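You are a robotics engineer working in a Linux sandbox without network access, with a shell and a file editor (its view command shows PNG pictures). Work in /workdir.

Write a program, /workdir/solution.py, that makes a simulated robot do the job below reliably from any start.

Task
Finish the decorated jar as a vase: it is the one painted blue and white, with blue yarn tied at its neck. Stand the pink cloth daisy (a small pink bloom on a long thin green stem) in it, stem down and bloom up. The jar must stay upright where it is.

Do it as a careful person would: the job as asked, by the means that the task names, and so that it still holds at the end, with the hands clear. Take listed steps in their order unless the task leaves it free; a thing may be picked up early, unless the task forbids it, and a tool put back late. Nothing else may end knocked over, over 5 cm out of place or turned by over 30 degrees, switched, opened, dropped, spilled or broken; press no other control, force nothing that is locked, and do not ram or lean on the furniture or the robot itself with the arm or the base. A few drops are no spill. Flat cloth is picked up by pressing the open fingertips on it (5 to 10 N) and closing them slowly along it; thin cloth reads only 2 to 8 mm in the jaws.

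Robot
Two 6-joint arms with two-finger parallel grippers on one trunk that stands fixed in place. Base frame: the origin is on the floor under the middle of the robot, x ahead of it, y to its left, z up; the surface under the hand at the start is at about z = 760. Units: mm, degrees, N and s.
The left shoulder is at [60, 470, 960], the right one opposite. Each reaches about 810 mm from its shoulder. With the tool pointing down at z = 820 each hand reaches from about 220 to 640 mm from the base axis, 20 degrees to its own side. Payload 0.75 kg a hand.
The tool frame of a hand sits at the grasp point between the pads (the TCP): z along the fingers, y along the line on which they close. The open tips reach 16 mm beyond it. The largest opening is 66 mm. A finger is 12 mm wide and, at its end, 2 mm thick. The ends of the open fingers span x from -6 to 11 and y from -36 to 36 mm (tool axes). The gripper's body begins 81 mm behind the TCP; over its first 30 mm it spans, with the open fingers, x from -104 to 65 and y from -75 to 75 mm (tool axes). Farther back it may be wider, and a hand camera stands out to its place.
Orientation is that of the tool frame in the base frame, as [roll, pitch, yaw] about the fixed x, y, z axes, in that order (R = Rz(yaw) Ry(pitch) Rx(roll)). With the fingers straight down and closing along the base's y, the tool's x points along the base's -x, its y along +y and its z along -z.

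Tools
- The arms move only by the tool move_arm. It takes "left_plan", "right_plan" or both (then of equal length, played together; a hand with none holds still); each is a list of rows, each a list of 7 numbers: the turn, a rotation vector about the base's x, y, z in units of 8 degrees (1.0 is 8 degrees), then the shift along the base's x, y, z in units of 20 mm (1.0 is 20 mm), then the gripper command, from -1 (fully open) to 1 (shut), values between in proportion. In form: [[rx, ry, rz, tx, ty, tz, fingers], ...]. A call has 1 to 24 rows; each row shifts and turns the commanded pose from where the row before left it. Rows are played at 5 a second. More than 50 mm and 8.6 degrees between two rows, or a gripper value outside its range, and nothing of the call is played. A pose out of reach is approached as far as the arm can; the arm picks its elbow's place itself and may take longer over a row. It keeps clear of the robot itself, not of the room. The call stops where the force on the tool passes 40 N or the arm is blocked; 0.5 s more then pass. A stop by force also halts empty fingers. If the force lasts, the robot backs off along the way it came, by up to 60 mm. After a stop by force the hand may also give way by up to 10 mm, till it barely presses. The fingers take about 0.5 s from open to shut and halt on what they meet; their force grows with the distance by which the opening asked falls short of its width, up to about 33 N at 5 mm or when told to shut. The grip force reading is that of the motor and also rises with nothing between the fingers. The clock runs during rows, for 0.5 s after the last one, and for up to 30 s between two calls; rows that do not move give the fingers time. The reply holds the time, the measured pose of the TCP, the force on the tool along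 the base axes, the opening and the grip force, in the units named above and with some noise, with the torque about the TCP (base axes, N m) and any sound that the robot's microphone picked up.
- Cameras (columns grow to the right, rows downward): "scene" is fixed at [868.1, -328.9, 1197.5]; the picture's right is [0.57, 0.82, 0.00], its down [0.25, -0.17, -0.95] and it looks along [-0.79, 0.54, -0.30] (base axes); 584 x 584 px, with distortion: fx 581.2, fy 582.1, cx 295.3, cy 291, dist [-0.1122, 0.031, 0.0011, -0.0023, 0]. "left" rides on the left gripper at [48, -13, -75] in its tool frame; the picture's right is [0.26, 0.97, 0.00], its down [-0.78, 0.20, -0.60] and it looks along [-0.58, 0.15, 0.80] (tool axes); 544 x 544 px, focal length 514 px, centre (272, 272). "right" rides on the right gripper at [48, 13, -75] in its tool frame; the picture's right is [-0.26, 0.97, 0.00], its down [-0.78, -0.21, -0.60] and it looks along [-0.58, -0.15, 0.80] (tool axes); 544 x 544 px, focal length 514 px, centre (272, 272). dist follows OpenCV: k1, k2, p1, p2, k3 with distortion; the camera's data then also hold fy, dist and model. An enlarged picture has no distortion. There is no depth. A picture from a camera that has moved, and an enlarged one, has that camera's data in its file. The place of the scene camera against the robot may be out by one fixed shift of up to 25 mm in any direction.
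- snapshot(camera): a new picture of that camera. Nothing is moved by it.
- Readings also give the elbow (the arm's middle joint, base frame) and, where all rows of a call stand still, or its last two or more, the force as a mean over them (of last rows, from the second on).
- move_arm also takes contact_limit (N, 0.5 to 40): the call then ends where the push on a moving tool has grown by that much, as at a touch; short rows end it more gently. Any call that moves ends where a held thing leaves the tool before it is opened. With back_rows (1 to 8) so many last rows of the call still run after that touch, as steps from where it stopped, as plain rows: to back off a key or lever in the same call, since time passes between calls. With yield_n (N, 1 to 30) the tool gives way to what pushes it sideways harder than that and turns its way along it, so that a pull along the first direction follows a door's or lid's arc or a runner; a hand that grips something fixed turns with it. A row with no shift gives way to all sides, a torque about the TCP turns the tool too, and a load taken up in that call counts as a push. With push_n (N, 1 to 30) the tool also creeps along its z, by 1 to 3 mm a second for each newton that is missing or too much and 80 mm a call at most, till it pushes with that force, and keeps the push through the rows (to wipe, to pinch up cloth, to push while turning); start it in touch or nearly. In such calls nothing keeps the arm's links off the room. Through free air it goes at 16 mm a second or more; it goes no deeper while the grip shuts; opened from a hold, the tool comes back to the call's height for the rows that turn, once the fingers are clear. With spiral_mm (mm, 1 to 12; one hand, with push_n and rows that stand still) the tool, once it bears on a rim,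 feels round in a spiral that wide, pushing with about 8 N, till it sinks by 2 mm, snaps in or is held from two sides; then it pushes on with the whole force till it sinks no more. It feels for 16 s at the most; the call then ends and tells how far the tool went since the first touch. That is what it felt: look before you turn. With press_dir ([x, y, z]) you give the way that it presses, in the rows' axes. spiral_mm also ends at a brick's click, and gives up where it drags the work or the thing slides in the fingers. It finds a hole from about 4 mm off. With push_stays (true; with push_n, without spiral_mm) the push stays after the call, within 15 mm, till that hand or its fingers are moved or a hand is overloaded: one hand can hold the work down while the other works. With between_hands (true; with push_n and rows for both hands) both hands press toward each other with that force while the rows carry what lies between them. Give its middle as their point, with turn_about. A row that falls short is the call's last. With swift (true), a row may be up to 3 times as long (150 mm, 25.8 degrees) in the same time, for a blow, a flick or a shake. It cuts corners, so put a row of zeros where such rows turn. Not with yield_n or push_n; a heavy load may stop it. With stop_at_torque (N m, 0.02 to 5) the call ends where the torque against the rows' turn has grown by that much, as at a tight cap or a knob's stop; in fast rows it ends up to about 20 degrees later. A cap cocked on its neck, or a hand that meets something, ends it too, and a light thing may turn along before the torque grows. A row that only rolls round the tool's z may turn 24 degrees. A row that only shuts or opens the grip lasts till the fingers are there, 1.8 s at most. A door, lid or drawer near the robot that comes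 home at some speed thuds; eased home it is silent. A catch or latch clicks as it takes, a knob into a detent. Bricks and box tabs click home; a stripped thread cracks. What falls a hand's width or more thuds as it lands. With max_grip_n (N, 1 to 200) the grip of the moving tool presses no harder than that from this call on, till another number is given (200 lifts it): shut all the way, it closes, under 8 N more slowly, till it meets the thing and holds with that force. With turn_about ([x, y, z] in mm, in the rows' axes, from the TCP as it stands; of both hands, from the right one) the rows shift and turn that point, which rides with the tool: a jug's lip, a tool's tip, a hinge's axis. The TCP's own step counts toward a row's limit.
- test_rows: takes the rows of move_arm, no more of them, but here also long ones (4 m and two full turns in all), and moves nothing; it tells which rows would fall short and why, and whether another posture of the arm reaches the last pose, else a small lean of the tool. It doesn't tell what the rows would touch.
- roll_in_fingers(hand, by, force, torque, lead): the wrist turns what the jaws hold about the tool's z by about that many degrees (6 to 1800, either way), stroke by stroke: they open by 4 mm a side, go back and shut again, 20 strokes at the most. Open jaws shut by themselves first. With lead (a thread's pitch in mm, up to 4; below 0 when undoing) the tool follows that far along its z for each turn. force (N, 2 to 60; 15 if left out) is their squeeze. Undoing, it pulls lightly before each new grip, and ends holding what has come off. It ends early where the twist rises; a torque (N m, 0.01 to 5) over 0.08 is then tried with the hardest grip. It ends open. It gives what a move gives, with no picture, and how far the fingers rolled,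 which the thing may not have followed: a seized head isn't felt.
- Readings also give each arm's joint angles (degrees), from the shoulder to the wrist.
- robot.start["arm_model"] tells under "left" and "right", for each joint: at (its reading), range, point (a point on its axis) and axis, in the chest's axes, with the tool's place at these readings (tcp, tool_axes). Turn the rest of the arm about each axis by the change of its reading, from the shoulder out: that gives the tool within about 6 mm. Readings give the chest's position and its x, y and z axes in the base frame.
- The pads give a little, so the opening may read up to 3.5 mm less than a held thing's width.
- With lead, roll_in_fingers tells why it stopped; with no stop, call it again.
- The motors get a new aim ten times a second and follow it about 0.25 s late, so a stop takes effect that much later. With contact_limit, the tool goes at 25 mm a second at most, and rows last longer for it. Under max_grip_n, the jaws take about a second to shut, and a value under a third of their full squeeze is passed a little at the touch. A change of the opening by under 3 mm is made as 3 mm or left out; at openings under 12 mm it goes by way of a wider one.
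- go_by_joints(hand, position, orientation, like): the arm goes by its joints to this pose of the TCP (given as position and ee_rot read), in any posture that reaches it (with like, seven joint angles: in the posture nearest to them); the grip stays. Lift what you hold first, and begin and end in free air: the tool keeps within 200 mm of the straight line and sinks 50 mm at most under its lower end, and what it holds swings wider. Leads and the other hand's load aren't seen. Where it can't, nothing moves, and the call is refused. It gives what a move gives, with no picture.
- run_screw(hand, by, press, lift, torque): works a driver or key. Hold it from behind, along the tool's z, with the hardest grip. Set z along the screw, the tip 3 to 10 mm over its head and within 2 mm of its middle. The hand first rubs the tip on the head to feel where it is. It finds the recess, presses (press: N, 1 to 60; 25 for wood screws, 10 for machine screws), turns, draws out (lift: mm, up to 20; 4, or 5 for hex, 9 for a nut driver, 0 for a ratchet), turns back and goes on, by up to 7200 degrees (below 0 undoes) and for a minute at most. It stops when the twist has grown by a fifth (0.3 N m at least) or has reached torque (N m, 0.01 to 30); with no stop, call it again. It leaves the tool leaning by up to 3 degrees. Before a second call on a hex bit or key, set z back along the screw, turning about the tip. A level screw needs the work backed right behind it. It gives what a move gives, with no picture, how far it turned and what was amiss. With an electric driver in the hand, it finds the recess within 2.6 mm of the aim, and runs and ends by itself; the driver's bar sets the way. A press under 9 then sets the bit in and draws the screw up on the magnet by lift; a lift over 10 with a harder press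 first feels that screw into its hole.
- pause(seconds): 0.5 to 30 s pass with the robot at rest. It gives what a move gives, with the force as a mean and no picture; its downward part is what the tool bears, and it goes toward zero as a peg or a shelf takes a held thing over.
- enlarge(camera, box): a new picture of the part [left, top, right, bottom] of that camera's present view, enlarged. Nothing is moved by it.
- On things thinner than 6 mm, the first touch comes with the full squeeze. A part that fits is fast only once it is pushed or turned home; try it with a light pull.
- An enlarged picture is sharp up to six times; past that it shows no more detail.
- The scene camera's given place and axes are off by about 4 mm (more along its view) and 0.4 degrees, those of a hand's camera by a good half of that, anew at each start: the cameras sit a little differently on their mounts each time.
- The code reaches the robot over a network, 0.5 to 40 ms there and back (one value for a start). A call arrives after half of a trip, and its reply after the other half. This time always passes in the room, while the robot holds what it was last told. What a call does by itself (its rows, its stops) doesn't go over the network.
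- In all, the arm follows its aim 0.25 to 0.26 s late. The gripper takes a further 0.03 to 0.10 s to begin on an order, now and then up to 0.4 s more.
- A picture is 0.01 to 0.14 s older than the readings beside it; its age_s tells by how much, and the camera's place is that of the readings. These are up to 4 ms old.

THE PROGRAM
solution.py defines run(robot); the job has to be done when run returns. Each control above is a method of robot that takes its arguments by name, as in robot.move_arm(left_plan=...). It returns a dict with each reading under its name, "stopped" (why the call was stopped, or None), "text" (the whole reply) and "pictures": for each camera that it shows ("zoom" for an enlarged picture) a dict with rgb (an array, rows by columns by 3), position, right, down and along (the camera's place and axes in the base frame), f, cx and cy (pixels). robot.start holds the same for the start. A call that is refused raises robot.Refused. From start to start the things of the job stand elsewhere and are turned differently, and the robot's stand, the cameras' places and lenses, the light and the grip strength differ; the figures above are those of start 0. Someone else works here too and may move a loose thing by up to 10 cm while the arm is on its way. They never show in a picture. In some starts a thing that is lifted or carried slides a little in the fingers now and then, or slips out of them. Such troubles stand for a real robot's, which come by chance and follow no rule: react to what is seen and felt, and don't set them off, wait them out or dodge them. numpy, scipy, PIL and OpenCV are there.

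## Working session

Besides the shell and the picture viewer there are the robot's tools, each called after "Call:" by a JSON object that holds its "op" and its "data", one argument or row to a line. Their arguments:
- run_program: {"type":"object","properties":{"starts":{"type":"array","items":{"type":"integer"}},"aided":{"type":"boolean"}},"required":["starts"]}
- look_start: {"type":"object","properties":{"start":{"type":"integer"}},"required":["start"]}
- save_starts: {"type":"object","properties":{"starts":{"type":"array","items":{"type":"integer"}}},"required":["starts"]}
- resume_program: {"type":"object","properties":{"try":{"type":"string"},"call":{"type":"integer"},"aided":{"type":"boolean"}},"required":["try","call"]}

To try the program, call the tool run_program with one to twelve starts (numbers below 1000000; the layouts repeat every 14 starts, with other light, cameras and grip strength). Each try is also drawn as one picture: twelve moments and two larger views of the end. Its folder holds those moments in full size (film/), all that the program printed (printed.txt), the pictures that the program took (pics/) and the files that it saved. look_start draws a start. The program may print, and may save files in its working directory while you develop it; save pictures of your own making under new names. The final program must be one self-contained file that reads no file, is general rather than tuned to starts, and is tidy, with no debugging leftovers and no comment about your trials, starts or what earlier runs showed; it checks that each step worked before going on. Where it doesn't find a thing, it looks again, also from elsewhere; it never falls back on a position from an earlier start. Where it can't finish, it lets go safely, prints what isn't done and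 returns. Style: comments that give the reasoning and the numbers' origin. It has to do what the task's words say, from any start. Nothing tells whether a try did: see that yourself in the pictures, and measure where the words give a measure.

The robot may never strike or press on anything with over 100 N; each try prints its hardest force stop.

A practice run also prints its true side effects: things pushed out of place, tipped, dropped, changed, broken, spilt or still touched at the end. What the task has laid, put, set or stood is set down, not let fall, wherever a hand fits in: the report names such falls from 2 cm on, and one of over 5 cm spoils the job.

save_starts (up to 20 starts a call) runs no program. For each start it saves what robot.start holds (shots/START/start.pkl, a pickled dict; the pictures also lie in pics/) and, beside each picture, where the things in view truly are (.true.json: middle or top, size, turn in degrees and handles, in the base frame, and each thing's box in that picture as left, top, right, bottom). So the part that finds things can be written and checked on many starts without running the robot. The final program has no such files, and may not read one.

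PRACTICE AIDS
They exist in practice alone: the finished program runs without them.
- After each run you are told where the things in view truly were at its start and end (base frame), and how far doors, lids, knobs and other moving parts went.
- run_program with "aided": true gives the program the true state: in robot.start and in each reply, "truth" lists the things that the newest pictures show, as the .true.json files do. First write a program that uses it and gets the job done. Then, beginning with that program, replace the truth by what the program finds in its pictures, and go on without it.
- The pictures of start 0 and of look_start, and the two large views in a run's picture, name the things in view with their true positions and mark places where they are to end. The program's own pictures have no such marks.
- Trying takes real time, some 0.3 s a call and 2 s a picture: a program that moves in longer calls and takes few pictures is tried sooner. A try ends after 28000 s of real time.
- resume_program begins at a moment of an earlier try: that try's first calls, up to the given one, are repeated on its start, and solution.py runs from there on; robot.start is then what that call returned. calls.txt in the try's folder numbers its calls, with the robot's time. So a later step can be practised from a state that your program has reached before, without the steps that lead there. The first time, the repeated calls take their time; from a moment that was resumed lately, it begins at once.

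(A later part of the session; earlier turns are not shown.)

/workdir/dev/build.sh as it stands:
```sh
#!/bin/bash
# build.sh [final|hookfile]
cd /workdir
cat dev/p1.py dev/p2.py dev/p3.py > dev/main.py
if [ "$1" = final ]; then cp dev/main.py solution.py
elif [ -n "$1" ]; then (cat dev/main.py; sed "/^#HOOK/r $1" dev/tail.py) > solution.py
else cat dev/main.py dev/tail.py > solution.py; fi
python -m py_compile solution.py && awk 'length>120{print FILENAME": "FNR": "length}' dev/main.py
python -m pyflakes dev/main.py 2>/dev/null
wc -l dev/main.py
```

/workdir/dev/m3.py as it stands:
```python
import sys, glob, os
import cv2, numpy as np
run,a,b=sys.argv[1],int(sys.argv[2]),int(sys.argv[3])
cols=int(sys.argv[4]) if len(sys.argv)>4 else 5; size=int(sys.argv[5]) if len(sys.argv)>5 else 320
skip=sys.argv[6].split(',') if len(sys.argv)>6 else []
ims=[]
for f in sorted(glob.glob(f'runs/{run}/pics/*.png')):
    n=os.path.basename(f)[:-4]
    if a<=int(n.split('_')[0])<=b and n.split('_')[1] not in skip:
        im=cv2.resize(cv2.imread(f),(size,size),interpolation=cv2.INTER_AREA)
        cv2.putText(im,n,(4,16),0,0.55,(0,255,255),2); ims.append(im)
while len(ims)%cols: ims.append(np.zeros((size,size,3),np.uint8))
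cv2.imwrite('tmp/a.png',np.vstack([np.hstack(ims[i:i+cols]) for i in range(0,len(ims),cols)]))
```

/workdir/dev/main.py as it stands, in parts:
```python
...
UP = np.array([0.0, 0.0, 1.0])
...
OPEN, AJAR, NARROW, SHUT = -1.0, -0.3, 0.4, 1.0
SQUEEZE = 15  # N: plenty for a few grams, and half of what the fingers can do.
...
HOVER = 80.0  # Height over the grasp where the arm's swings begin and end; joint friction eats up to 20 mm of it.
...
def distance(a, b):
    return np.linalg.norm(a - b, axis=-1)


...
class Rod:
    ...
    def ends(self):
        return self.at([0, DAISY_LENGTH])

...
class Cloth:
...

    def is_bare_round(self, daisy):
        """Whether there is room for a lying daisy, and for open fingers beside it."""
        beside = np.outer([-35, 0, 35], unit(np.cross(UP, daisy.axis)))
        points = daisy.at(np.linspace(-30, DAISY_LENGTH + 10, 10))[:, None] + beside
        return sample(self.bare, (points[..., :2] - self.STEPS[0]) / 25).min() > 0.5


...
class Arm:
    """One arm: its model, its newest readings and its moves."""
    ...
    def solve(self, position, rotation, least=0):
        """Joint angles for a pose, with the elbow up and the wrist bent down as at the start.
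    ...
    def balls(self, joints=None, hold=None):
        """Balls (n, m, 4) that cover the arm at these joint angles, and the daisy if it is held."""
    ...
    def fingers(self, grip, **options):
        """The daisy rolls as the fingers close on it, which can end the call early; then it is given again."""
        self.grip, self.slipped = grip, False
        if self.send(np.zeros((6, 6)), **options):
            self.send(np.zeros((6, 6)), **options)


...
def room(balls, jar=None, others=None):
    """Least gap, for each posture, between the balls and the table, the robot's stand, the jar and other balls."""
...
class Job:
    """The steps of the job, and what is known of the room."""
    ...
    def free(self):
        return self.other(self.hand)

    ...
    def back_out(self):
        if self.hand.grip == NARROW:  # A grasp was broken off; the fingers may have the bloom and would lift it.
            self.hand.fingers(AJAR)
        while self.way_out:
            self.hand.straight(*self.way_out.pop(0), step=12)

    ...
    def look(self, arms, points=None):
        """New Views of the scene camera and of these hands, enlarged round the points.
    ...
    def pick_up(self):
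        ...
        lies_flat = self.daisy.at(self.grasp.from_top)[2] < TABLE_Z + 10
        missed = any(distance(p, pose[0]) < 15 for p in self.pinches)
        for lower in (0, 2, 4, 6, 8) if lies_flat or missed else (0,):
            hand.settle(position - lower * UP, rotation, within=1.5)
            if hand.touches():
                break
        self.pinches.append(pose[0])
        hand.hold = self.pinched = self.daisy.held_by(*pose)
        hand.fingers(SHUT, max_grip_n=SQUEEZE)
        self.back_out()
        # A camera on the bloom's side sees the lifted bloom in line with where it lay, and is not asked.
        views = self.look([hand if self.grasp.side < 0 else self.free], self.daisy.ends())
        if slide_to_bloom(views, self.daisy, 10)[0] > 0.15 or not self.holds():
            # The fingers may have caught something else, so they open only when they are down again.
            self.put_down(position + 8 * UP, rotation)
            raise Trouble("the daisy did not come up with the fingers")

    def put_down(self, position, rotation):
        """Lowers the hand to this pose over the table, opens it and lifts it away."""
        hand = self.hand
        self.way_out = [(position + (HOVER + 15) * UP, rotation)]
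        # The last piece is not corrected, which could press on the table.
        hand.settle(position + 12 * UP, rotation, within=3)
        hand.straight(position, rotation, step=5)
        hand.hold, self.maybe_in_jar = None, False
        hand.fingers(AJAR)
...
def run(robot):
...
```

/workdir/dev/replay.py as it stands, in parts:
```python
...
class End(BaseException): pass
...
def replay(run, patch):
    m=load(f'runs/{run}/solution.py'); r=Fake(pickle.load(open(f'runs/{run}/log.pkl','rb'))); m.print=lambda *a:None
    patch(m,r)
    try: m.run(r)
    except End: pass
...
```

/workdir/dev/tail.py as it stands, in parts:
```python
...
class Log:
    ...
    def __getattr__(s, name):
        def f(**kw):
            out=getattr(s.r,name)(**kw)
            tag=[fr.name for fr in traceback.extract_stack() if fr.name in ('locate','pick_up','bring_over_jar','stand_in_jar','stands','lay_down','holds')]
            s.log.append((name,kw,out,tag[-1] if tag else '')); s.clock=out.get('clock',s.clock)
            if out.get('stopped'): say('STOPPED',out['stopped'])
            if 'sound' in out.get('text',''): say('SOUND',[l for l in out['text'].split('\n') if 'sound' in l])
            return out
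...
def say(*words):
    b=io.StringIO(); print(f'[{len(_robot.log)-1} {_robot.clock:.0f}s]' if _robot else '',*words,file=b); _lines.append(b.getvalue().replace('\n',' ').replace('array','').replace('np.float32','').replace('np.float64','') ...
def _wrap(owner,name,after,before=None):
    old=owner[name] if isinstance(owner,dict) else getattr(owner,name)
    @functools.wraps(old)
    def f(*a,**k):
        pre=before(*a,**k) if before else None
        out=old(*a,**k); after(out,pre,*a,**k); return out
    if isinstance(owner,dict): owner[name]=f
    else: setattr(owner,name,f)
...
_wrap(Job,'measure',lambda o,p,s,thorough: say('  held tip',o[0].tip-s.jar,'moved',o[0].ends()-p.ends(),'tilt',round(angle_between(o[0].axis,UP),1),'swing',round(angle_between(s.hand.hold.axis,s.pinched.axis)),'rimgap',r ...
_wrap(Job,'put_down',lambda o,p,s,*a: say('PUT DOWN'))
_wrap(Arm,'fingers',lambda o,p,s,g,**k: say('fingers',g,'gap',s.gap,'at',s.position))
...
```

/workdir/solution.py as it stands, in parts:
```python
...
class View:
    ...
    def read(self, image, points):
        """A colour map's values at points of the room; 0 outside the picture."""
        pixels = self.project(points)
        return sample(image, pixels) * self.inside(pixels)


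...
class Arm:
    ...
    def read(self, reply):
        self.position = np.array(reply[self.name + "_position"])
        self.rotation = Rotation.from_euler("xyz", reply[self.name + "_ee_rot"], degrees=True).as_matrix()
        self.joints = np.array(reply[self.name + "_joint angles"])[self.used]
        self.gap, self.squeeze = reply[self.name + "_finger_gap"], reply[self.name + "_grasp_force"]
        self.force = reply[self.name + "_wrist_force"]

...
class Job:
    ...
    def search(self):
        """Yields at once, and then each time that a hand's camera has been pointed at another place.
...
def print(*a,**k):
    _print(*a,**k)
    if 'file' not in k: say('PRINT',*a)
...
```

View /workdir/runs/059_start26/film.png

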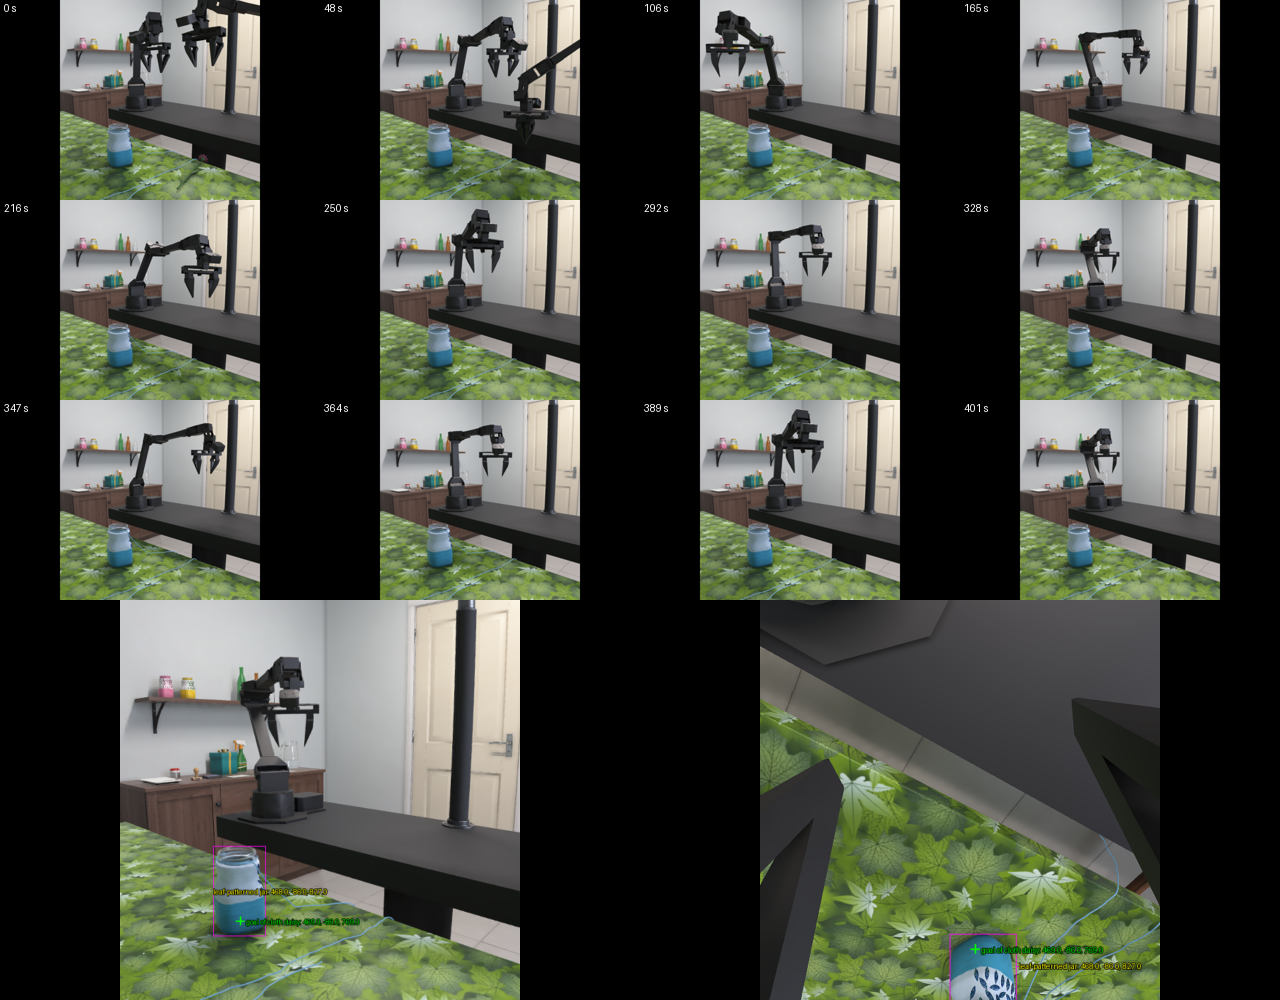

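```bash
cd /workdir && python3 - <<'EOF'
import glob,re,os
n=0;rows=[]
for d in sorted(glob.glob('runs/0*_start*')):
    k=int(d.split('/')[1][:3])
    if k<21: continue
    p=os.path.join(d,'printed.txt')
    if not os.path.exists(p): continue
    t=open(p).read(); n+=1
    s=open(os.path.join(d,'solution.py')).read() if os.path.exists(os.path.join(d,'solution.py')) else ''
    hook=re.search(r'#HOOK\n(# hook[^\n]*)',s)
    if 'left the' in t:
        st=int(d.split('start')[1])
        rows.append((d,st%14,'done' if 'The daisy stands' in t else 'FAILED',hook.group(1)[:50] if hook else '',re.findall(r'row \d+',t)))
print(n,len(rows))
for r in rows: print(*r)
EOF
python3 dev/m3.py 059_start26 30 43 5 300 >/dev/null 2>&1; ls -la tmp/a.png
```

```text
264 31
runs/022_start0 0 done # hook: the daisy is dropped on purpose at some po []
runs/022_start1 1 done # hook: the daisy is dropped on purpose at some po []
runs/022_start11 11 done # hook: the daisy is dropped on purpose at some po []
runs/022_start13 13 done # hook: the daisy is dropped on purpose at some po []
runs/022_start2 2 done # hook: the daisy is dropped on purpose at some po []
runs/022_start3 3 done # hook: the daisy is dropped on purpose at some po []
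runs/022_start4 4 done # hook: the daisy is dropped on purpose at some po []
runs/022_start5 5 done # hook: the daisy is dropped on purpose at some po []
runs/022_start6 6 done # hook: the daisy is dropped on purpose at some po []
runs/022_start7 7 done # hook: the daisy is dropped on purpose at some po []
runs/022_start8 8 done # hook: the daisy is dropped on purpose at some po []
runs/022_start9 9 done # hook: the daisy is dropped on purpose at some po []
runs/024_start14 0 done # hook: the daisy is dropped on purpose at some po []
runs/024_start15 1 done # hook: the daisy is dropped on purpose at some po []
runs/024_start16 2 done # hook: the daisy is dropped on purpose at some po []
runs/024_start17 3 done # hook: the daisy is dropped on purpose at some po []
runs/024_start18 4 done # hook: the daisy is dropped on purpose at some po []
runs/024_start19 5 done # hook: the daisy is dropped on purpose at some po []
runs/024_start21 7 done # hook: the daisy is dropped on purpose at some po []
runs/024_start22 8 done # hook: the daisy is dropped on purpose at some po []
runs/024_start24 10 done # hook: the daisy is dropped on purpose at some po []
runs/024_start25 11 done # hook: the daisy is dropped on purpose at some po []
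runs/024_start26 12 FAILED # hook: the daisy is dropped on purpose at some po []
runs/024_start27 13 done # hook: the daisy is dropped on purpose at some po []
runs/028_start506 2 done  []
runs/034_start26 12 done # hook: force odd grasps, chosen by the start's re ['row 8']
runs/050_start622 6 FAILED  ['row 6']
runs/054_start768 12 done  ['row 5']
runs/058_start44 2 done # hook: the first hold is declared unfit once it i ['row 14']
runs/059_start26 12 FAILED # hook: the first hold is declared unfit once it i ['row 9']
runs/059_start6 6 done # hook: the first hold is declared unfit once it i []
-rw-r--r-- 1 agent agent 423934 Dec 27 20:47 tmp/a.png
```

View /workdir/tmp/a.png

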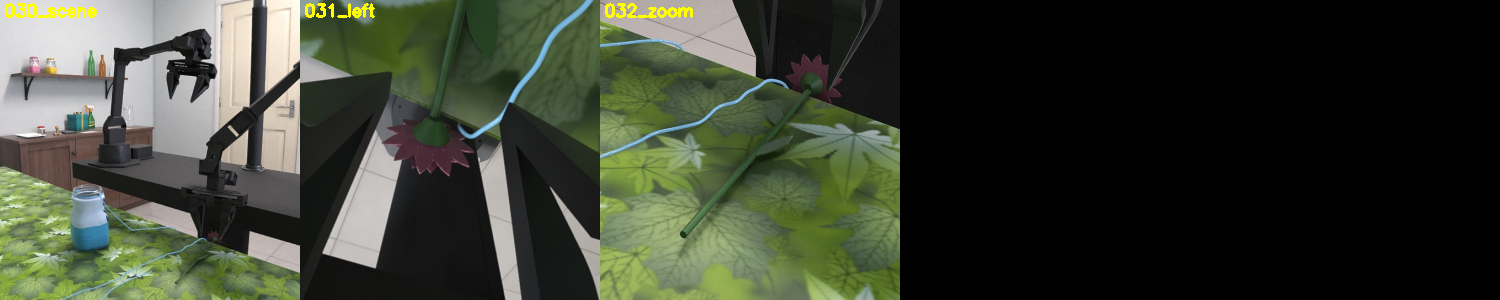

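```bash
cd /workdir && cat > dev/e_in.py <<'EOF'
import sys,pickle,numpy as np,glob
sys.path.insert(0,'dev')
from replay import *
from multiprocessing import Pool
def one(run):
    out=[]
    def patch(m,r):
        f=m.Arm.fingers; pu=m.Job.pick_up; J=[]
        def p(s): J[:]=[s]; return pu(s)
        m.Job.pick_up=p
        def g(s,grip,**k):
            if grip==m.SHUT:
                j=J[0]; c=j.cloth; res=[]
                for R in (100,150):
                    near=c.CELLS[(c.bare>0)&(m.distance(c.CELLS[...,:2],j.daisy.top[:2])<R)]
                    res.append((near.mean(0)-j.daisy.top)[:2].round())
                out.append((j.daisy.top[:2].round(),res,round(np.linalg.norm(res[0])),round(np.linalg.norm(res[1])))); raise End()
            return f(s,grip,**k)
        m.Arm.fingers=g
    try: replay(run,patch)
    except Exception as e: out.append(repr(e))
    return int(run.split('start')[1])%14,run,out
runs=[d.split('/')[1] for k in sys.argv[1:] for d in sorted(glob.glob(f'runs/{k}_start*'))]
with Pool(4) as p:
    for x in sorted(p.map(one,runs),key=lambda x:x[:2]): print(*x)
EOF
nproc; timeout 550 python3 dev/e_in.py 054 055 056 2>&1 | sed 's/array//g'
```

```text
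2
0 055_start812 [(([453., 226.]), [([-1.,  1.]), ([ 0., -0.])], 1, 0)]
0 056_start826 [(([569., 246.]), [([-4., -5.]), ([-2., -5.])], 6, 5)]
1 055_start813 [(([401., 127.]), [([ 3., -3.]), ([ 8., -7.])], 4, 11)]
1 056_start827 [(([392.,  27.]), [([0., 4.]), ([-0.,  3.])], 4, 3)]
2 055_start814 [(([  54., -747.]), [([2., 1.]), ([-2.,  7.])], 2, 7)]
2 056_start828 [(([  35., -751.]), [([-1., -1.]), ([1., 1.])], 1, 1)]
3 055_start815 [(([307., 117.]), [([ 3., -2.]), ([10., -2.])], 4, 10)]
3 056_start829 [(([306., 118.]), [([ 1., -0.]), ([12., -1.])], 1, 12)]
4 055_start816 [(([495., 183.]), [([-1., -0.]), ([-2.,  1.])], 1, 2)]
4 056_start830 [(([495., 180.]), [([-2.,  2.]), ([-1.,  1.])], 3, 1)]
5 054_start33 [(([279., 113.]), [([10., -0.]), ([13., -2.])], 10, 13)]
5 054_start719 [(([279., 115.]), [([10., -1.]), ([22., -4.])], 10, 22)]
5 054_start733 [(([279., 110.]), [([9., 2.]), ([13.,  5.])], 9, 14)]
5 054_start747 [(([279., 114.]), [([7., 2.]), ([12., -0.])], 7, 12)]
5 054_start761 [(([283., 114.]), [([8., 1.]), ([17.,  1.])], 8, 17)]
5 054_start775 [(([278., 111.]), [([9., 1.]), ([12.,  3.])], 9, 12)]
5 055_start817 [(([280., 113.]), [([5., 0.]), ([14., -1.])], 5, 14)]
5 056_start831 [(([282., 112.]), [([6., 2.]), ([14.,  3.])], 6, 14)]
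6 055_start818 [(([529., 221.]), [([-0., -2.]), ([ 2., -1.])], 2, 2)]
6 056_start832 [(([531., 220.]), [([-0., -2.]), ([-1., -1.])], 2, 1)]
7 055_start819 [(([406., 185.]), [([3., 2.]), ([3., 1.])], 4, 3)]
7 056_start833 [(([412., 190.]), [([ 0., -2.]), ([-1.,  1.])], 2, 1)]
8 055_start820 [(([570.,  93.]), [([-0., -1.]), ([-0.,  2.])], 1, 2)]
8 056_start834 [(([567.,  94.]), [([-1., -2.]), ([-1., -2.])], 2, 2)]
9 055_start821 [(([367., -16.]), [([-3.,  2.]), ([-2.,  2.])], 4, 3)]
9 056_start835 [(([369., -16.]), [([-6.,  2.]), ([-5.,  2.])], 6, 5)]
10 055_start822 [(([368., 137.]), [([0., 2.]), ([19.,  1.])], 2, 19)]
11 055_start823 [(([413.,  54.]), [([-0.,  5.]), ([-0.,  3.])], 5, 3)]
12 054_start726 [(([248., 118.]), [([43.,  9.]), ([70., 11.])], 44, 71)]
12 054_start740 [(([249., 119.]), [([29., -1.]), ([38., -2.])], 29, 38)]
12 054_start754 [(([253., 111.]), [([33.,  4.]), ([52., -1.])], 33, 52)]
12 054_start768 [(([254., 114.]), [([33.,  2.]), ([49.,  8.])], 33, 50)]
12 054_start782 [(([249., 121.]), [([29., -9.]), ([47., -4.])], 30, 47)]
12 054_start796 [(([248., 118.]), [([39.,  8.]), ([66.,  1.])], 40, 66)]
12 056_start824 [(([251., 119.]), [([32., -0.]), ([47., -5.])], 32, 47)]
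13 056_start825 [(([335.,  50.]), [([0., 0.]), ([9., 0.])], 0, 9)]
```

```bash
cd /workdir && cp dev/main.py dev/main_v6.py && for i in 1 2 3; do cp dev/p$i.py dev/p${i}_v6.bak; done && python3 - <<'EOF'
def sub(old,new):
    hits=[p for p in ('dev/p1.py','dev/p2.py','dev/p3.py') if old in open(p).read()]
    assert len(hits)==1,(old,hits)
    s=open(hits[0]).read(); assert s.count(old)==1; open(hits[0],'w').write(s.replace(old,new))
sub('''    def is_bare_round(self, daisy):
''','''    def inward(self, place):
        """The way to the middle of the cloth within 150 mm of a place: none in the open, 64 mm at the table's edge."""
        near = self.CELLS[(self.bare > 0) & (distance(self.CELLS[..., :2], place[:2]) < 150)]
        return (near - place).sum(0) * [1, 1, 0] / max(len(near), 1)

    def is_bare_round(self, daisy):
''')
sub('''        hand.fingers(SHUT, max_grip_n=SQUEEZE)
        self.back_out()
        # A camera on the bloom's side sees the lifted bloom in line with where it lay, and is not asked.
        views = self.look([hand if self.grasp.side < 0 else self.free], self.daisy.ends())
''','''        hand.fingers(SHUT, max_grip_n=SQUEEZE)
        self.lift(position, rotation)

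    def lift(self, position, rotation):
        """Lifts what the fingers have closed on at this pose, and checks that it is the daisy."""
        hand, inward = self.hand, self.cloth.inward(self.daisy.top)
        # By the table's edge the daisy is drawn in, to be carried over the table and not over the floor. First it
        # rises till petals that hang over the edge are clear of it.
        lifted = position + (HOVER + 15) * UP + inward, rotation
        joints = hand.solve(*lifted) if np.linalg.norm(inward) > 30 else None
        drawn_in = joints is not None and room(hand.balls(joints), self.jar, self.free.balls()).min() > 20
        if drawn_in:
            self.way_out = [(position + 35 * UP, rotation), lifted]
        self.back_out()
        # After that, or from the bloom's side, the hand's camera sees the lifted bloom in line with where it lay.
        views = self.look([self.free if drawn_in or self.grasp.side > 0 else hand], self.daisy.ends())
''')
print('edits applied')
s=open('dev/tail.py').read()
if "'inward'" not in s:
    s=s.replace("_wrap(Job,'put_down'","_wrap(Cloth,'inward',lambda o,p,*a: say('inward',o))\n_wrap(Job,'lift',lambda o,p,s,pos,rot: say('lifted by',s.hand.position-pos))\n_wrap(Job,'put_down'").replace("'locate','pick_up',","'locate','pick_up',")
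    open('dev/tail.py','w').write(s)
EOF
dev/build.sh && sed -n '/    def pick_up/,/    def put_down/p' dev/main.py | tail -36
```

```text
edits applied
1505 dev/main.py
            hand.settle(*approach(position, rotation, height))
            if stage > 1 and distance(before, self.daisy.at(self.grasp.from_top)) < 8:
                break
        hand.fingers(NARROW)
        # The hand's height is known to about 3 mm. That is too little for a stem that lies flat, or that has been
        # missed here before, so then the fingertips feel for the table.
        lies_flat = self.daisy.at(self.grasp.from_top)[2] < TABLE_Z + 10
        missed = any(distance(p, pose[0]) < 15 for p in self.pinches)
        for lower in (0, 2, 4, 6, 8) if lies_flat or missed else (0,):
            hand.settle(position - lower * UP, rotation, within=1.5)
            if hand.touches():
                break
        self.pinches.append(pose[0])
        hand.hold = self.pinched = self.daisy.held_by(*pose)
        hand.fingers(SHUT, max_grip_n=SQUEEZE)
        self.lift(position, rotation)

    def lift(self, position, rotation):
        """Lifts what the fingers have closed on at this pose, and checks that it is the daisy."""
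        hand, inward = self.hand, self.cloth.inward(self.daisy.top)
        # By the table's edge the daisy is drawn in, to be carried over the table and not over the floor. First it
        # rises till petals that hang over the edge are clear of it.
        lifted = position + (HOVER + 15) * UP + inward, rotation
        joints = hand.solve(*lifted) if np.linalg.norm(inward) > 30 else None
        drawn_in = joints is not None and room(hand.balls(joints), self.jar, self.free.balls()).min() > 20
        if drawn_in:
            self.way_out = [(position + 35 * UP, rotation), lifted]
        self.back_out()
        # After that, or from the bloom's side, the hand's camera sees the lifted bloom in line with where it lay.
        views = self.look([self.free if drawn_in or self.grasp.side > 0 else hand], self.daisy.ends())
        if slide_to_bloom(views, self.daisy, 10)[0] > 0.15 or not self.holds():
            # The fingers may have caught something else, so they open only when they are down again.
            self.put_down(position + 8 * UP, rotation)
            raise Trouble("the daisy did not come up with the fingers")

    def put_down(self, position, rotation):
```

Call:
{"op": "run_program", "data": {
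  "starts": [26,768,838,852,866,880,894,908,922,936,950,964]
}}

```text
start 26: the program ran to its end; ended at 76 s after 81 calls; force stops 0; side effects: none; picture: runs/060_start26/film.png
truly, at the start (base frame, mm): cloth daisy middle [361.0, 141.0, 775.0], turned -168.0 degrees; leaf-patterned jar middle [468.0, -86.0, 827.0], turned -109.0 degrees; length of yarn middle [401.0, 55.0, 732.0]
truly, at the end (base frame, mm): cloth daisy middle [466.0, -87.0, 868.0], turned -79.0 degrees; leaf-patterned jar middle [468.0, -86.0, 827.0], turned -109.0 degrees; length of yarn middle [401.0, 54.0, 732.0]
truly, parts that move: banding wheel head turns from 0 (shut) to 360 (open) degrees: -0 at the start, -0 to -0 on the way, -0 at the end
The daisy stands in the jar.
cpu 9

start 768: the program ran to its end; ended at 76 s after 85 calls; force stops 1, the hardest at 40 N; side effects: none; picture: runs/060_start768/film.png
truly, at the start (base frame, mm): cloth daisy middle [361.0, 141.0, 775.0], turned -168.0 degrees; leaf-patterned jar middle [468.0, -87.0, 827.0], turned -109.0 degrees; length of yarn middle [401.0, 55.0, 732.0]
truly, at the end (base frame, mm): cloth daisy middle [465.0, -87.0, 868.0], turned -80.0 degrees; leaf-patterned jar middle [468.0, -87.0, 827.0], turned -109.0 degrees; length of yarn middle [401.0, 55.0, 732.0]; banding wheel head middle [680.0, 270.0, 814.0], turned to -0.0 degrees (shut 0.0, open 360.0)
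truly, parts that move: banding wheel head turns from 0 (shut) to 360 (open) degrees: -0 at the start, -0 to -0 on the way, -0 at the end
The daisy stands in the jar.
cpu 9

start 838: the program ran to its end; ended at 74 s after 79 calls; force stops 0; side effects: none; picture: runs/060_start838/film.png
truly, at the start (base frame, mm): cloth daisy middle [361.0, 141.0, 775.0], turned -168.0 degrees; leaf-patterned jar middle [468.0, -87.0, 827.0], turned -109.0 degrees; length of yarn middle [401.0, 55.0, 732.0]
truly, at the end (base frame, mm): cloth daisy middle [470.0, -86.0, 869.0], turned -87.0 degrees; leaf-patterned jar middle [468.0, -87.0, 827.0], turned -109.0 degrees; length of yarn middle [402.0, 54.0, 732.0]
truly, parts that move: banding wheel head turns from 0 (shut) to 360 (open) degrees: -0 at the start, -0 to -0 on the way, -0 at the end
The daisy stands in the jar.
cpu 9

start 852: the program ran to its end; ended at 143 s after 152 calls; force stops 0; side effects: none; picture: runs/060_start852/film.png
truly, at the start (base frame, mm): cloth daisy middle [361.0, 141.0, 775.0], turned -168.0 degrees; leaf-patterned jar middle [468.0, -87.0, 827.0], turned -109.0 degrees; length of yarn middle [401.0, 55.0, 732.0]
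truly, at the end (base frame, mm): cloth daisy middle [489.0, -95.0, 859.0], turned 4.0 degrees; leaf-patterned jar middle [468.0, -87.0, 827.0], turned -109.0 degrees; banding wheel head middle [680.0, 270.0, 814.0], turned to -0.0 degrees (shut 0.0, open 360.0); square glass jar middle [615.0, 445.0, 822.0], turned -90.0 degrees; banding wheel middle [680.0, 270.0, 781.0], turned -90.0 degrees; length of yarn middle [401.0, 49.0, 732.0]; blue paint pot lid middle [855.0, 195.0, 818.0], turned -80.0 degrees; old label middle [865.0, 288.0, 809.0], turned 0.0 degrees; square glass jar middle [865.0, 325.0, 822.0], turned -90.0 degrees; blue paint pot middle [855.0, 195.0, 790.0], turned -80.0 degrees
truly, parts that move: banding wheel head turns from 0 (shut) to 360 (open) degrees: -0 at the start, -0 to -0 on the way, -0 at the end
Trouble: the left arm stopped in row 15 (left hand): the held thing left the tool; the commanded pose is now the measured one
Trouble: the daisy has left the fingers
The daisy stands in the jar.
cpu 20

start 866: the program ran to its end; ended at 62 s after 62 calls; force stops 0; side effects: none; picture: runs/060_start866/film.png
truly, at the start (base frame, mm): cloth daisy middle [361.0, 141.0, 775.0], turned -168.0 degrees; leaf-patterned jar middle [468.0, -87.0, 827.0], turned -109.0 degrees; length of yarn middle [401.0, 55.0, 732.0]
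truly, at the end (base frame, mm): cloth daisy middle [483.0, -102.0, 858.0], turned -64.0 degrees; leaf-patterned jar middle [468.0, -87.0, 827.0], turned -109.0 degrees; length of yarn middle [401.0, 55.0, 732.0]
truly, parts that move: banding wheel head turns from 0 (shut) to 360 (open) degrees: -0 at the start, -0 to -0 on the way, -0 at the end
Trouble: the left arm stopped in row 3 (left hand): the held thing left the tool; the commanded pose is now the measured one
Trouble: the daisy has left the fingers
The daisy stands in the jar.
cpu 7

start 880: the program ran to its end; ended at 88 s after 94 calls; force stops 0; side effects: none; picture: runs/060_start880/film.png
truly, at the start (base frame, mm): cloth daisy middle [361.0, 141.0, 775.0], turned -168.0 degrees; leaf-patterned jar middle [468.0, -87.0, 827.0], turned -109.0 degrees; length of yarn middle [401.0, 55.0, 732.0]
truly, at the end (base frame, mm): cloth daisy middle [464.0, -88.0, 868.0], turned -67.0 degrees; leaf-patterned jar middle [468.0, -87.0, 827.0], turned -109.0 degrees; length of yarn middle [401.0, 54.0, 732.0]; banding wheel head middle [680.0, 270.0, 814.0], turned to -0.0 degrees (shut 0.0, open 360.0); banding wheel middle [680.0, 270.0, 781.0], turned -90.0 degrees
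truly, parts that move: banding wheel head turns from 0 (shut) to 360 (open) degrees: -0 at the start, -0 to -0 on the way, -0 at the end
The daisy stands in the jar.
cpu 11

start 894: the program ran to its end; ended at 76 s after 83 calls; force stops 0; side effects: none; picture: runs/060_start894/film.png
truly, at the start (base frame, mm): cloth daisy middle [361.0, 141.0, 775.0], turned -168.0 degrees; leaf-patterned jar middle [468.0, -86.0, 827.0], turned -109.0 degrees; length of yarn middle [401.0, 55.0, 732.0]
truly, at the end (base frame, mm): cloth daisy middle [465.0, -88.0, 868.0], turned -76.0 degrees; leaf-patterned jar middle [468.0, -86.0, 827.0], turned -109.0 degrees; length of yarn middle [401.0, 55.0, 732.0]; banding wheel head middle [680.0, 270.0, 814.0], turned to -0.0 degrees (shut 0.0, open 360.0)
truly, parts that move: banding wheel head turns from 0 (shut) to 360 (open) degrees: -0 at the start, -0 to -0 on the way, -0 at the end
The daisy stands in the jar.
cpu 9

start 908: the program ran to its end; ended at 78 s after 84 calls; force stops 0; side effects: none; picture: runs/060_start908/film.png
truly, at the start (base frame, mm): cloth daisy middle [361.0, 141.0, 775.0], turned -168.0 degrees; leaf-patterned jar middle [468.0, -86.0, 827.0], turned -109.0 degrees; length of yarn middle [401.0, 55.0, 732.0]
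truly, at the end (base frame, mm): cloth daisy middle [464.0, -88.0, 868.0], turned -73.0 degrees; leaf-patterned jar middle [468.0, -86.0, 827.0], turned -109.0 degrees; length of yarn middle [401.0, 55.0, 732.0]; banding wheel head middle [680.0, 270.0, 814.0], turned to -0.0 degrees (shut 0.0, open 360.0); banding wheel middle [680.0, 270.0, 781.0], turned -90.0 degrees
truly, parts that move: banding wheel head turns from 0 (shut) to 360 (open) degrees: -0 at the start, -0 to -0 on the way, -0 at the end
The daisy stands in the jar.
cpu 11

start 922: the program ran to its end; ended at 84 s after 85 calls; force stops 0; side effects: none; picture: runs/060_start922/film.png
truly, at the start (base frame, mm): cloth daisy middle [361.0, 141.0, 775.0], turned -168.0 degrees; leaf-patterned jar middle [468.0, -87.0, 827.0], turned -109.0 degrees; length of yarn middle [401.0, 55.0, 732.0]
truly, at the end (base frame, mm): cloth daisy middle [469.0, -87.0, 869.0], turned -93.0 degrees; leaf-patterned jar middle [468.0, -87.0, 827.0], turned -109.0 degrees; length of yarn middle [401.0, 53.0, 732.0]; banding wheel head middle [680.0, 270.0, 814.0], turned to -0.0 degrees (shut 0.0, open 360.0)
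truly, parts that move: banding wheel head turns from 0 (shut) to 360 (open) degrees: -0 at the start, -0 to -0 on the way, -0 at the end
The daisy stands in the jar.
cpu 9

start 936: the program ran to its end; ended at 76 s after 83 calls; force stops 0; side effects: none; picture: runs/060_start936/film.png
truly, at the start (base frame, mm): cloth daisy middle [361.0, 141.0, 775.0], turned -168.0 degrees; leaf-patterned jar middle [468.0, -87.0, 827.0], turned -109.0 degrees; length of yarn middle [401.0, 55.0, 732.0]
truly, at the end (base frame, mm): cloth daisy middle [472.0, -86.0, 869.0], turned -86.0 degrees; leaf-patterned jar middle [468.0, -87.0, 827.0], turned -109.0 degrees; length of yarn middle [401.0, 53.0, 732.0]
truly, parts that move: banding wheel head turns from 0 (shut) to 360 (open) degrees: -0 at the start, -0 to -0 on the way, -0 at the end
The daisy stands in the jar.
cpu 10

start 950: the program ran to its end; ended at 87 s after 96 calls; force stops 0; side effects: none; picture: runs/060_start950/film.png
truly, at the start (base frame, mm): cloth daisy middle [361.0, 141.0, 775.0], turned -168.0 degrees; leaf-patterned jar middle [468.0, -87.0, 827.0], turned -109.0 degrees; length of yarn middle [401.0, 55.0, 732.0]
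truly, at the end (base frame, mm): cloth daisy middle [463.0, -88.0, 868.0], turned -70.0 degrees; leaf-patterned jar middle [468.0, -87.0, 827.0], turned -109.0 degrees; banding wheel head middle [680.0, 270.0, 814.0], turned to -0.0 degrees (shut 0.0, open 360.0); square glass jar middle [615.0, 445.0, 822.0], turned -90.0 degrees
truly, parts that move: banding wheel head turns from 0 (shut) to 360 (open) degrees: -0 at the start, -0 to -0 on the way, -0 at the end
The daisy stands in the jar.
cpu 11

start 964: the program ran to its end; ended at 86 s after 100 calls; force stops 0; side effects: none; picture: runs/060_start964/film.png
truly, at the start (base frame, mm): cloth daisy middle [361.0, 141.0, 775.0], turned -168.0 degrees; leaf-patterned jar middle [468.0, -87.0, 827.0], turned -109.0 degrees; length of yarn middle [401.0, 55.0, 732.0]
truly, at the end (base frame, mm): cloth daisy middle [470.0, -86.0, 869.0], turned -84.0 degrees; leaf-patterned jar middle [468.0, -87.0, 827.0], turned -109.0 degrees; length of yarn middle [400.0, 52.0, 731.0]; banding wheel head middle [680.0, 270.0, 814.0], turned to -0.0 degrees (shut 0.0, open 360.0); banding wheel middle [680.0, 270.0, 781.0], turned -90.0 degrees
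truly, parts that move: banding wheel head turns from 0 (shut) to 360 (open) degrees: -0 at the start, -0 to -0 on the way, -0 at the end
The daisy stands in the jar.
cpu 9
```

```bash
cd /workdir && python3 dev/audit.py 60; grep -h "inward\|lifted by" runs/060_*/say.txt | paste - - ; for s in 768 852 866; do echo == $s; grep -v "bloom\|traces" runs/060_start$s/say.txt | grep -B9 -A7 STOPPED | cut -c1-230; done
```

```text
060_start26 L12 slid -15.2
060_start768 L12 slid -15.7; force 14 pick_up
060_start838 L12 slid -10.8
060_start852 L12 the left arm stopped in row 15 (left han; the daisy has left the fingers ; standsFalse
060_start866 L12 slid -9.7; the left arm stopped in row 3 (left hand; the daisy has left the fingers ; force 18 pick_up
060_start880 L12 slid -7.2; force 19 pick_up
060_start894 L12 slid -11.9
060_start908 L12 slid -12.0
060_start922 L12 slid -18.0
060_start936 L12 slid -10.1; force 18 pick_up
060_start964 L12 slid -15.7
12 runs
[37 38s] inward [37.6 -9.4 -0. ] 	[44 43s] lifted by [38.1 -9.1 91.1] 
[36 36s] inward [54.1  9.2  0. ] 	[43 41s] lifted by [55.2  6.4 93.1] 
[34 36s] inward [45.  -7.6 -0. ] 	[41 41s] lifted by [ 45.4 -12.8  93.5] 
[37 40s] inward [26.4  8.7  0. ] 	[43 43s] lifted by [-3.4  9.3 73.4] 
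[103 103s] inward [18.   2.9 -0. ] 	[109 107s] lifted by [-1.3 -3.5 76.4] 
[40 44s] inward [39.   6.4 -0. ] 	[47 49s] lifted by [38.   2.  94.3] 
[35 38s] inward [52.8  3.  -0. ] 	[41 43s] lifted by [49.5  3.7 87.9] 
[37 40s] inward [44.7 -1.4 -0. ] 	[44 44s] lifted by [43.5 -0.8 90.3] 
[38 39s] inward [58.5 -2.4 -0. ] 	[45 44s] lifted by [59.4 -5.1 91.4] 
[43 48s] inward [23.7 -4.   0. ] 	[48 51s] lifted by [-4.3  9.7 73.1] 
[37 38s] inward [31.4  2.1  0. ] 	[44 42s] lifted by [31.   2.  91.2] 
[35 37s] inward [42.1 -3.8 -0. ] 	[42 42s] lifted by [42.  -4.1 90.4] 
[35 38s] inward [24.8 10.1  0. ] 	[41 41s] lifted by [-1.4 10.4 76. ] 
== 768
[20 23s]     settle left [ 1.  -0.9  2.4] calls 4 
[24 24s] look [('s', 430, ([  0.1,   0.1,   0.3,  -6.7, -16.8,  -7.6])), ('l', 40, ([ 1.8, -2.4, -7.4,  0.9,  2.7,  1.4]))] jar [464.1 -83.2 760. ] 
[24 24s]   lying moved [-1.8 -0.4 -3.1] height [-0.   2.3] 
[26 26s]     settle left [-0.2  1.1  0.3] calls 2 
[30 28s] look [('s', 430, ([  0.1,   0.1,   0.4,  -6.6, -16.3,  -8. ])), ('l', 21, ([ 1.1,  0.6, -7.5,  1.9,  1.3,  2.6]))] jar [463.  -83.1 760. ] 
[30 28s]   lying moved [-0.9 -1.1 -0.7] height [-0.8  2.5] 
[31 29s]     settle left [-0.1 -0.6  1.1] calls 1 
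[32 31s] fingers 0.4 gap 19.9 at [272.5 123.8 788.3] 
[34 33s]     settle left [ 0.2  0.  -3. ] calls 2 
[35 34s] STOPPED stopped in row 1 (left hand): the force on the tool passed its limit at 40 N (the readings are from after the stop); the commanded pose is now the measured one 
[36 36s] fingers 1.0 gap 1.4 at [272.5 121.8 777. ] 
[36 36s] inward [54.1  9.2  0. ] 
[43 41s] look [('s', 430, ([  0.1,   0.1,   0.4,  -6.6, -16.3,  -8. ])), ('r', 240, ([ 0.2,  0.3, -1.5, -0.4, -2.8, -5.2]))] jar [463.2 -82.8 760. ] 
[43 41s] holds True gap 1.4 calls 0 
[43 41s] lifted by [55.2  6.4 93.1] 
[46 42s] look [('s', 430, ([  0.1,   0.1,   0.4,  -6.6, -16.3,  -8. ])), ('r', 240, ([ 0.2,  0.3, -1.5, -0.4, -2.8, -5.2]))] jar [464.1 -83.  760. ] 
[48 49s] holds True gap 1.4 calls 0 
== 852
[32 33s] fingers 0.4 gap 20.1 at [271.8 120.  791.9] 
[34 35s]     settle left [ 0.1  0.3 -1.2] calls 2 
[36 37s]     settle left [ 0.1 -0.  -1.7] calls 2 
[37 40s] fingers 1.0 gap 1.5 at [273.7 117.  776.6] 
[37 40s] inward [26.4  8.7  0. ] 
[43 43s] look [('s', 465, ([  0.3,   0.1,   0.2,  12.1,  15.2, -13.9])), ('l', 30, ([ 2. , -1.7, -6.5,  1.8, -0.5, -0. ]))] jar [464.5 -88.3 760. ] 
[43 43s] holds True gap 1.4 calls 0 
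[43 43s] lifted by [-3.4  9.3 73.4] 
[46 45s] look [('s', 465, ([  0.3,   0.1,   0.2,  12.1,  15.2, -13.9])), ('r', 250, ([-0.1,  0.3, -1.5, -1.3, -2.4,  1.5]))] jar [465.3 -86.5 760. ] 
[47 49s] STOPPED stopped in row 15 (left hand): the held thing left the tool; the commanded pose is now the measured one 
[47 49s] PRINT Trouble: the left arm stopped in row 15 (left hand): the held thing left the tool; the commanded pose is now the measured one 
[47 49s] holds False gap 0.0 calls 0 
[47 49s] PRINT Trouble: the daisy has left the fingers 
[52 50s] look [('s', 465, ([  0.3,   0.1,   0.2,  12.1,  15.2, -13.9])), ('r', 250, ([-0.1,  0.3, -1.5, -1.3, -2.4,  1.5]))] jar [463.3 -87.4 760. ] 
[53 55s] aim left True [   5.8   32.5   55.6   42.6   95.1 -107.6] 
[58 56s] look [('s', 607, ([  0.2,   0.1,   0.1,  15.4,  11.5, -10.8])), ('l', 249, ([ 4.5, -2.3, -3.4, -6.1, -0.3, -9.2]))] jar [469.5 -84.5 760. ] 
[59 60s] aim right True [ 44.  -35.6 102.1   0.1  92.4 -13.4] 
== 866
[40 44s] fingers 1.0 gap 1.4 at [278.2 125.  777.5] 
[40 44s] inward [39.   6.4 -0. ] 
[47 49s] look [('s', 452, ([  0. ,   0. ,   0.3,  -6.6,  -4.4, -14.1])), ('r', 224, ([ 0.7,  1.3, -0.7,  1.7,  0.4,  4.1]))] jar [467.6 -84.8 760. ] 
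[47 49s] holds True gap 1.4 calls 0 
[47 49s] lifted by [38.   2.  94.3] 
[50 50s] look [('s', 452, ([  0. ,   0. ,   0.3,  -6.6,  -4.4, -14.1])), ('r', 224, ([ 0.7,  1.3, -0.7,  1.7,  0.4,  4.1]))] jar [466.7 -83.1 760. ] 
[52 57s] holds True gap 1.4 calls 0 
[56 58s] look [('s', 452, ([  0. ,   0. ,   0.3,  -6.6,  -4.4, -14.1])), ('r', 224, ([ 0.7,  1.3, -0.7,  1.7,  0.4,  4.1]))] jar [466.4 -81.  760. ] 
[56 58s]   held tip [  5.   -5.2 190.3] moved [[-17.2 -19.  -13.5]  [  3.1  -1.4 -11.4]] tilt 8.1 swing 7 rimgap 34 
[57 60s] STOPPED stopped in row 3 (left hand): the held thing left the tool; the commanded pose is now the measured one 
[57 60s] PRINT Trouble: the left arm stopped in row 3 (left hand): the held thing left the tool; the commanded pose is now the measured one 
[57 60s] holds False gap 0.0 calls 0 
[57 60s] PRINT Trouble: the daisy has left the fingers 
[62 61s] look [('s', 452, ([  0. ,   0. ,   0.3,  -6.6,  -4.4, -14.1])), ('r', 224, ([ 0.7,  1.3, -0.7,  1.7,  0.4,  4.1]))] jar [467.6 -81.  760. ] 
[62 61s]     stands_in True [ 30.8 -55.2 197.2] 
[62 61s] stands True 
[62 61s] PRINT The daisy stands in the jar. 
```

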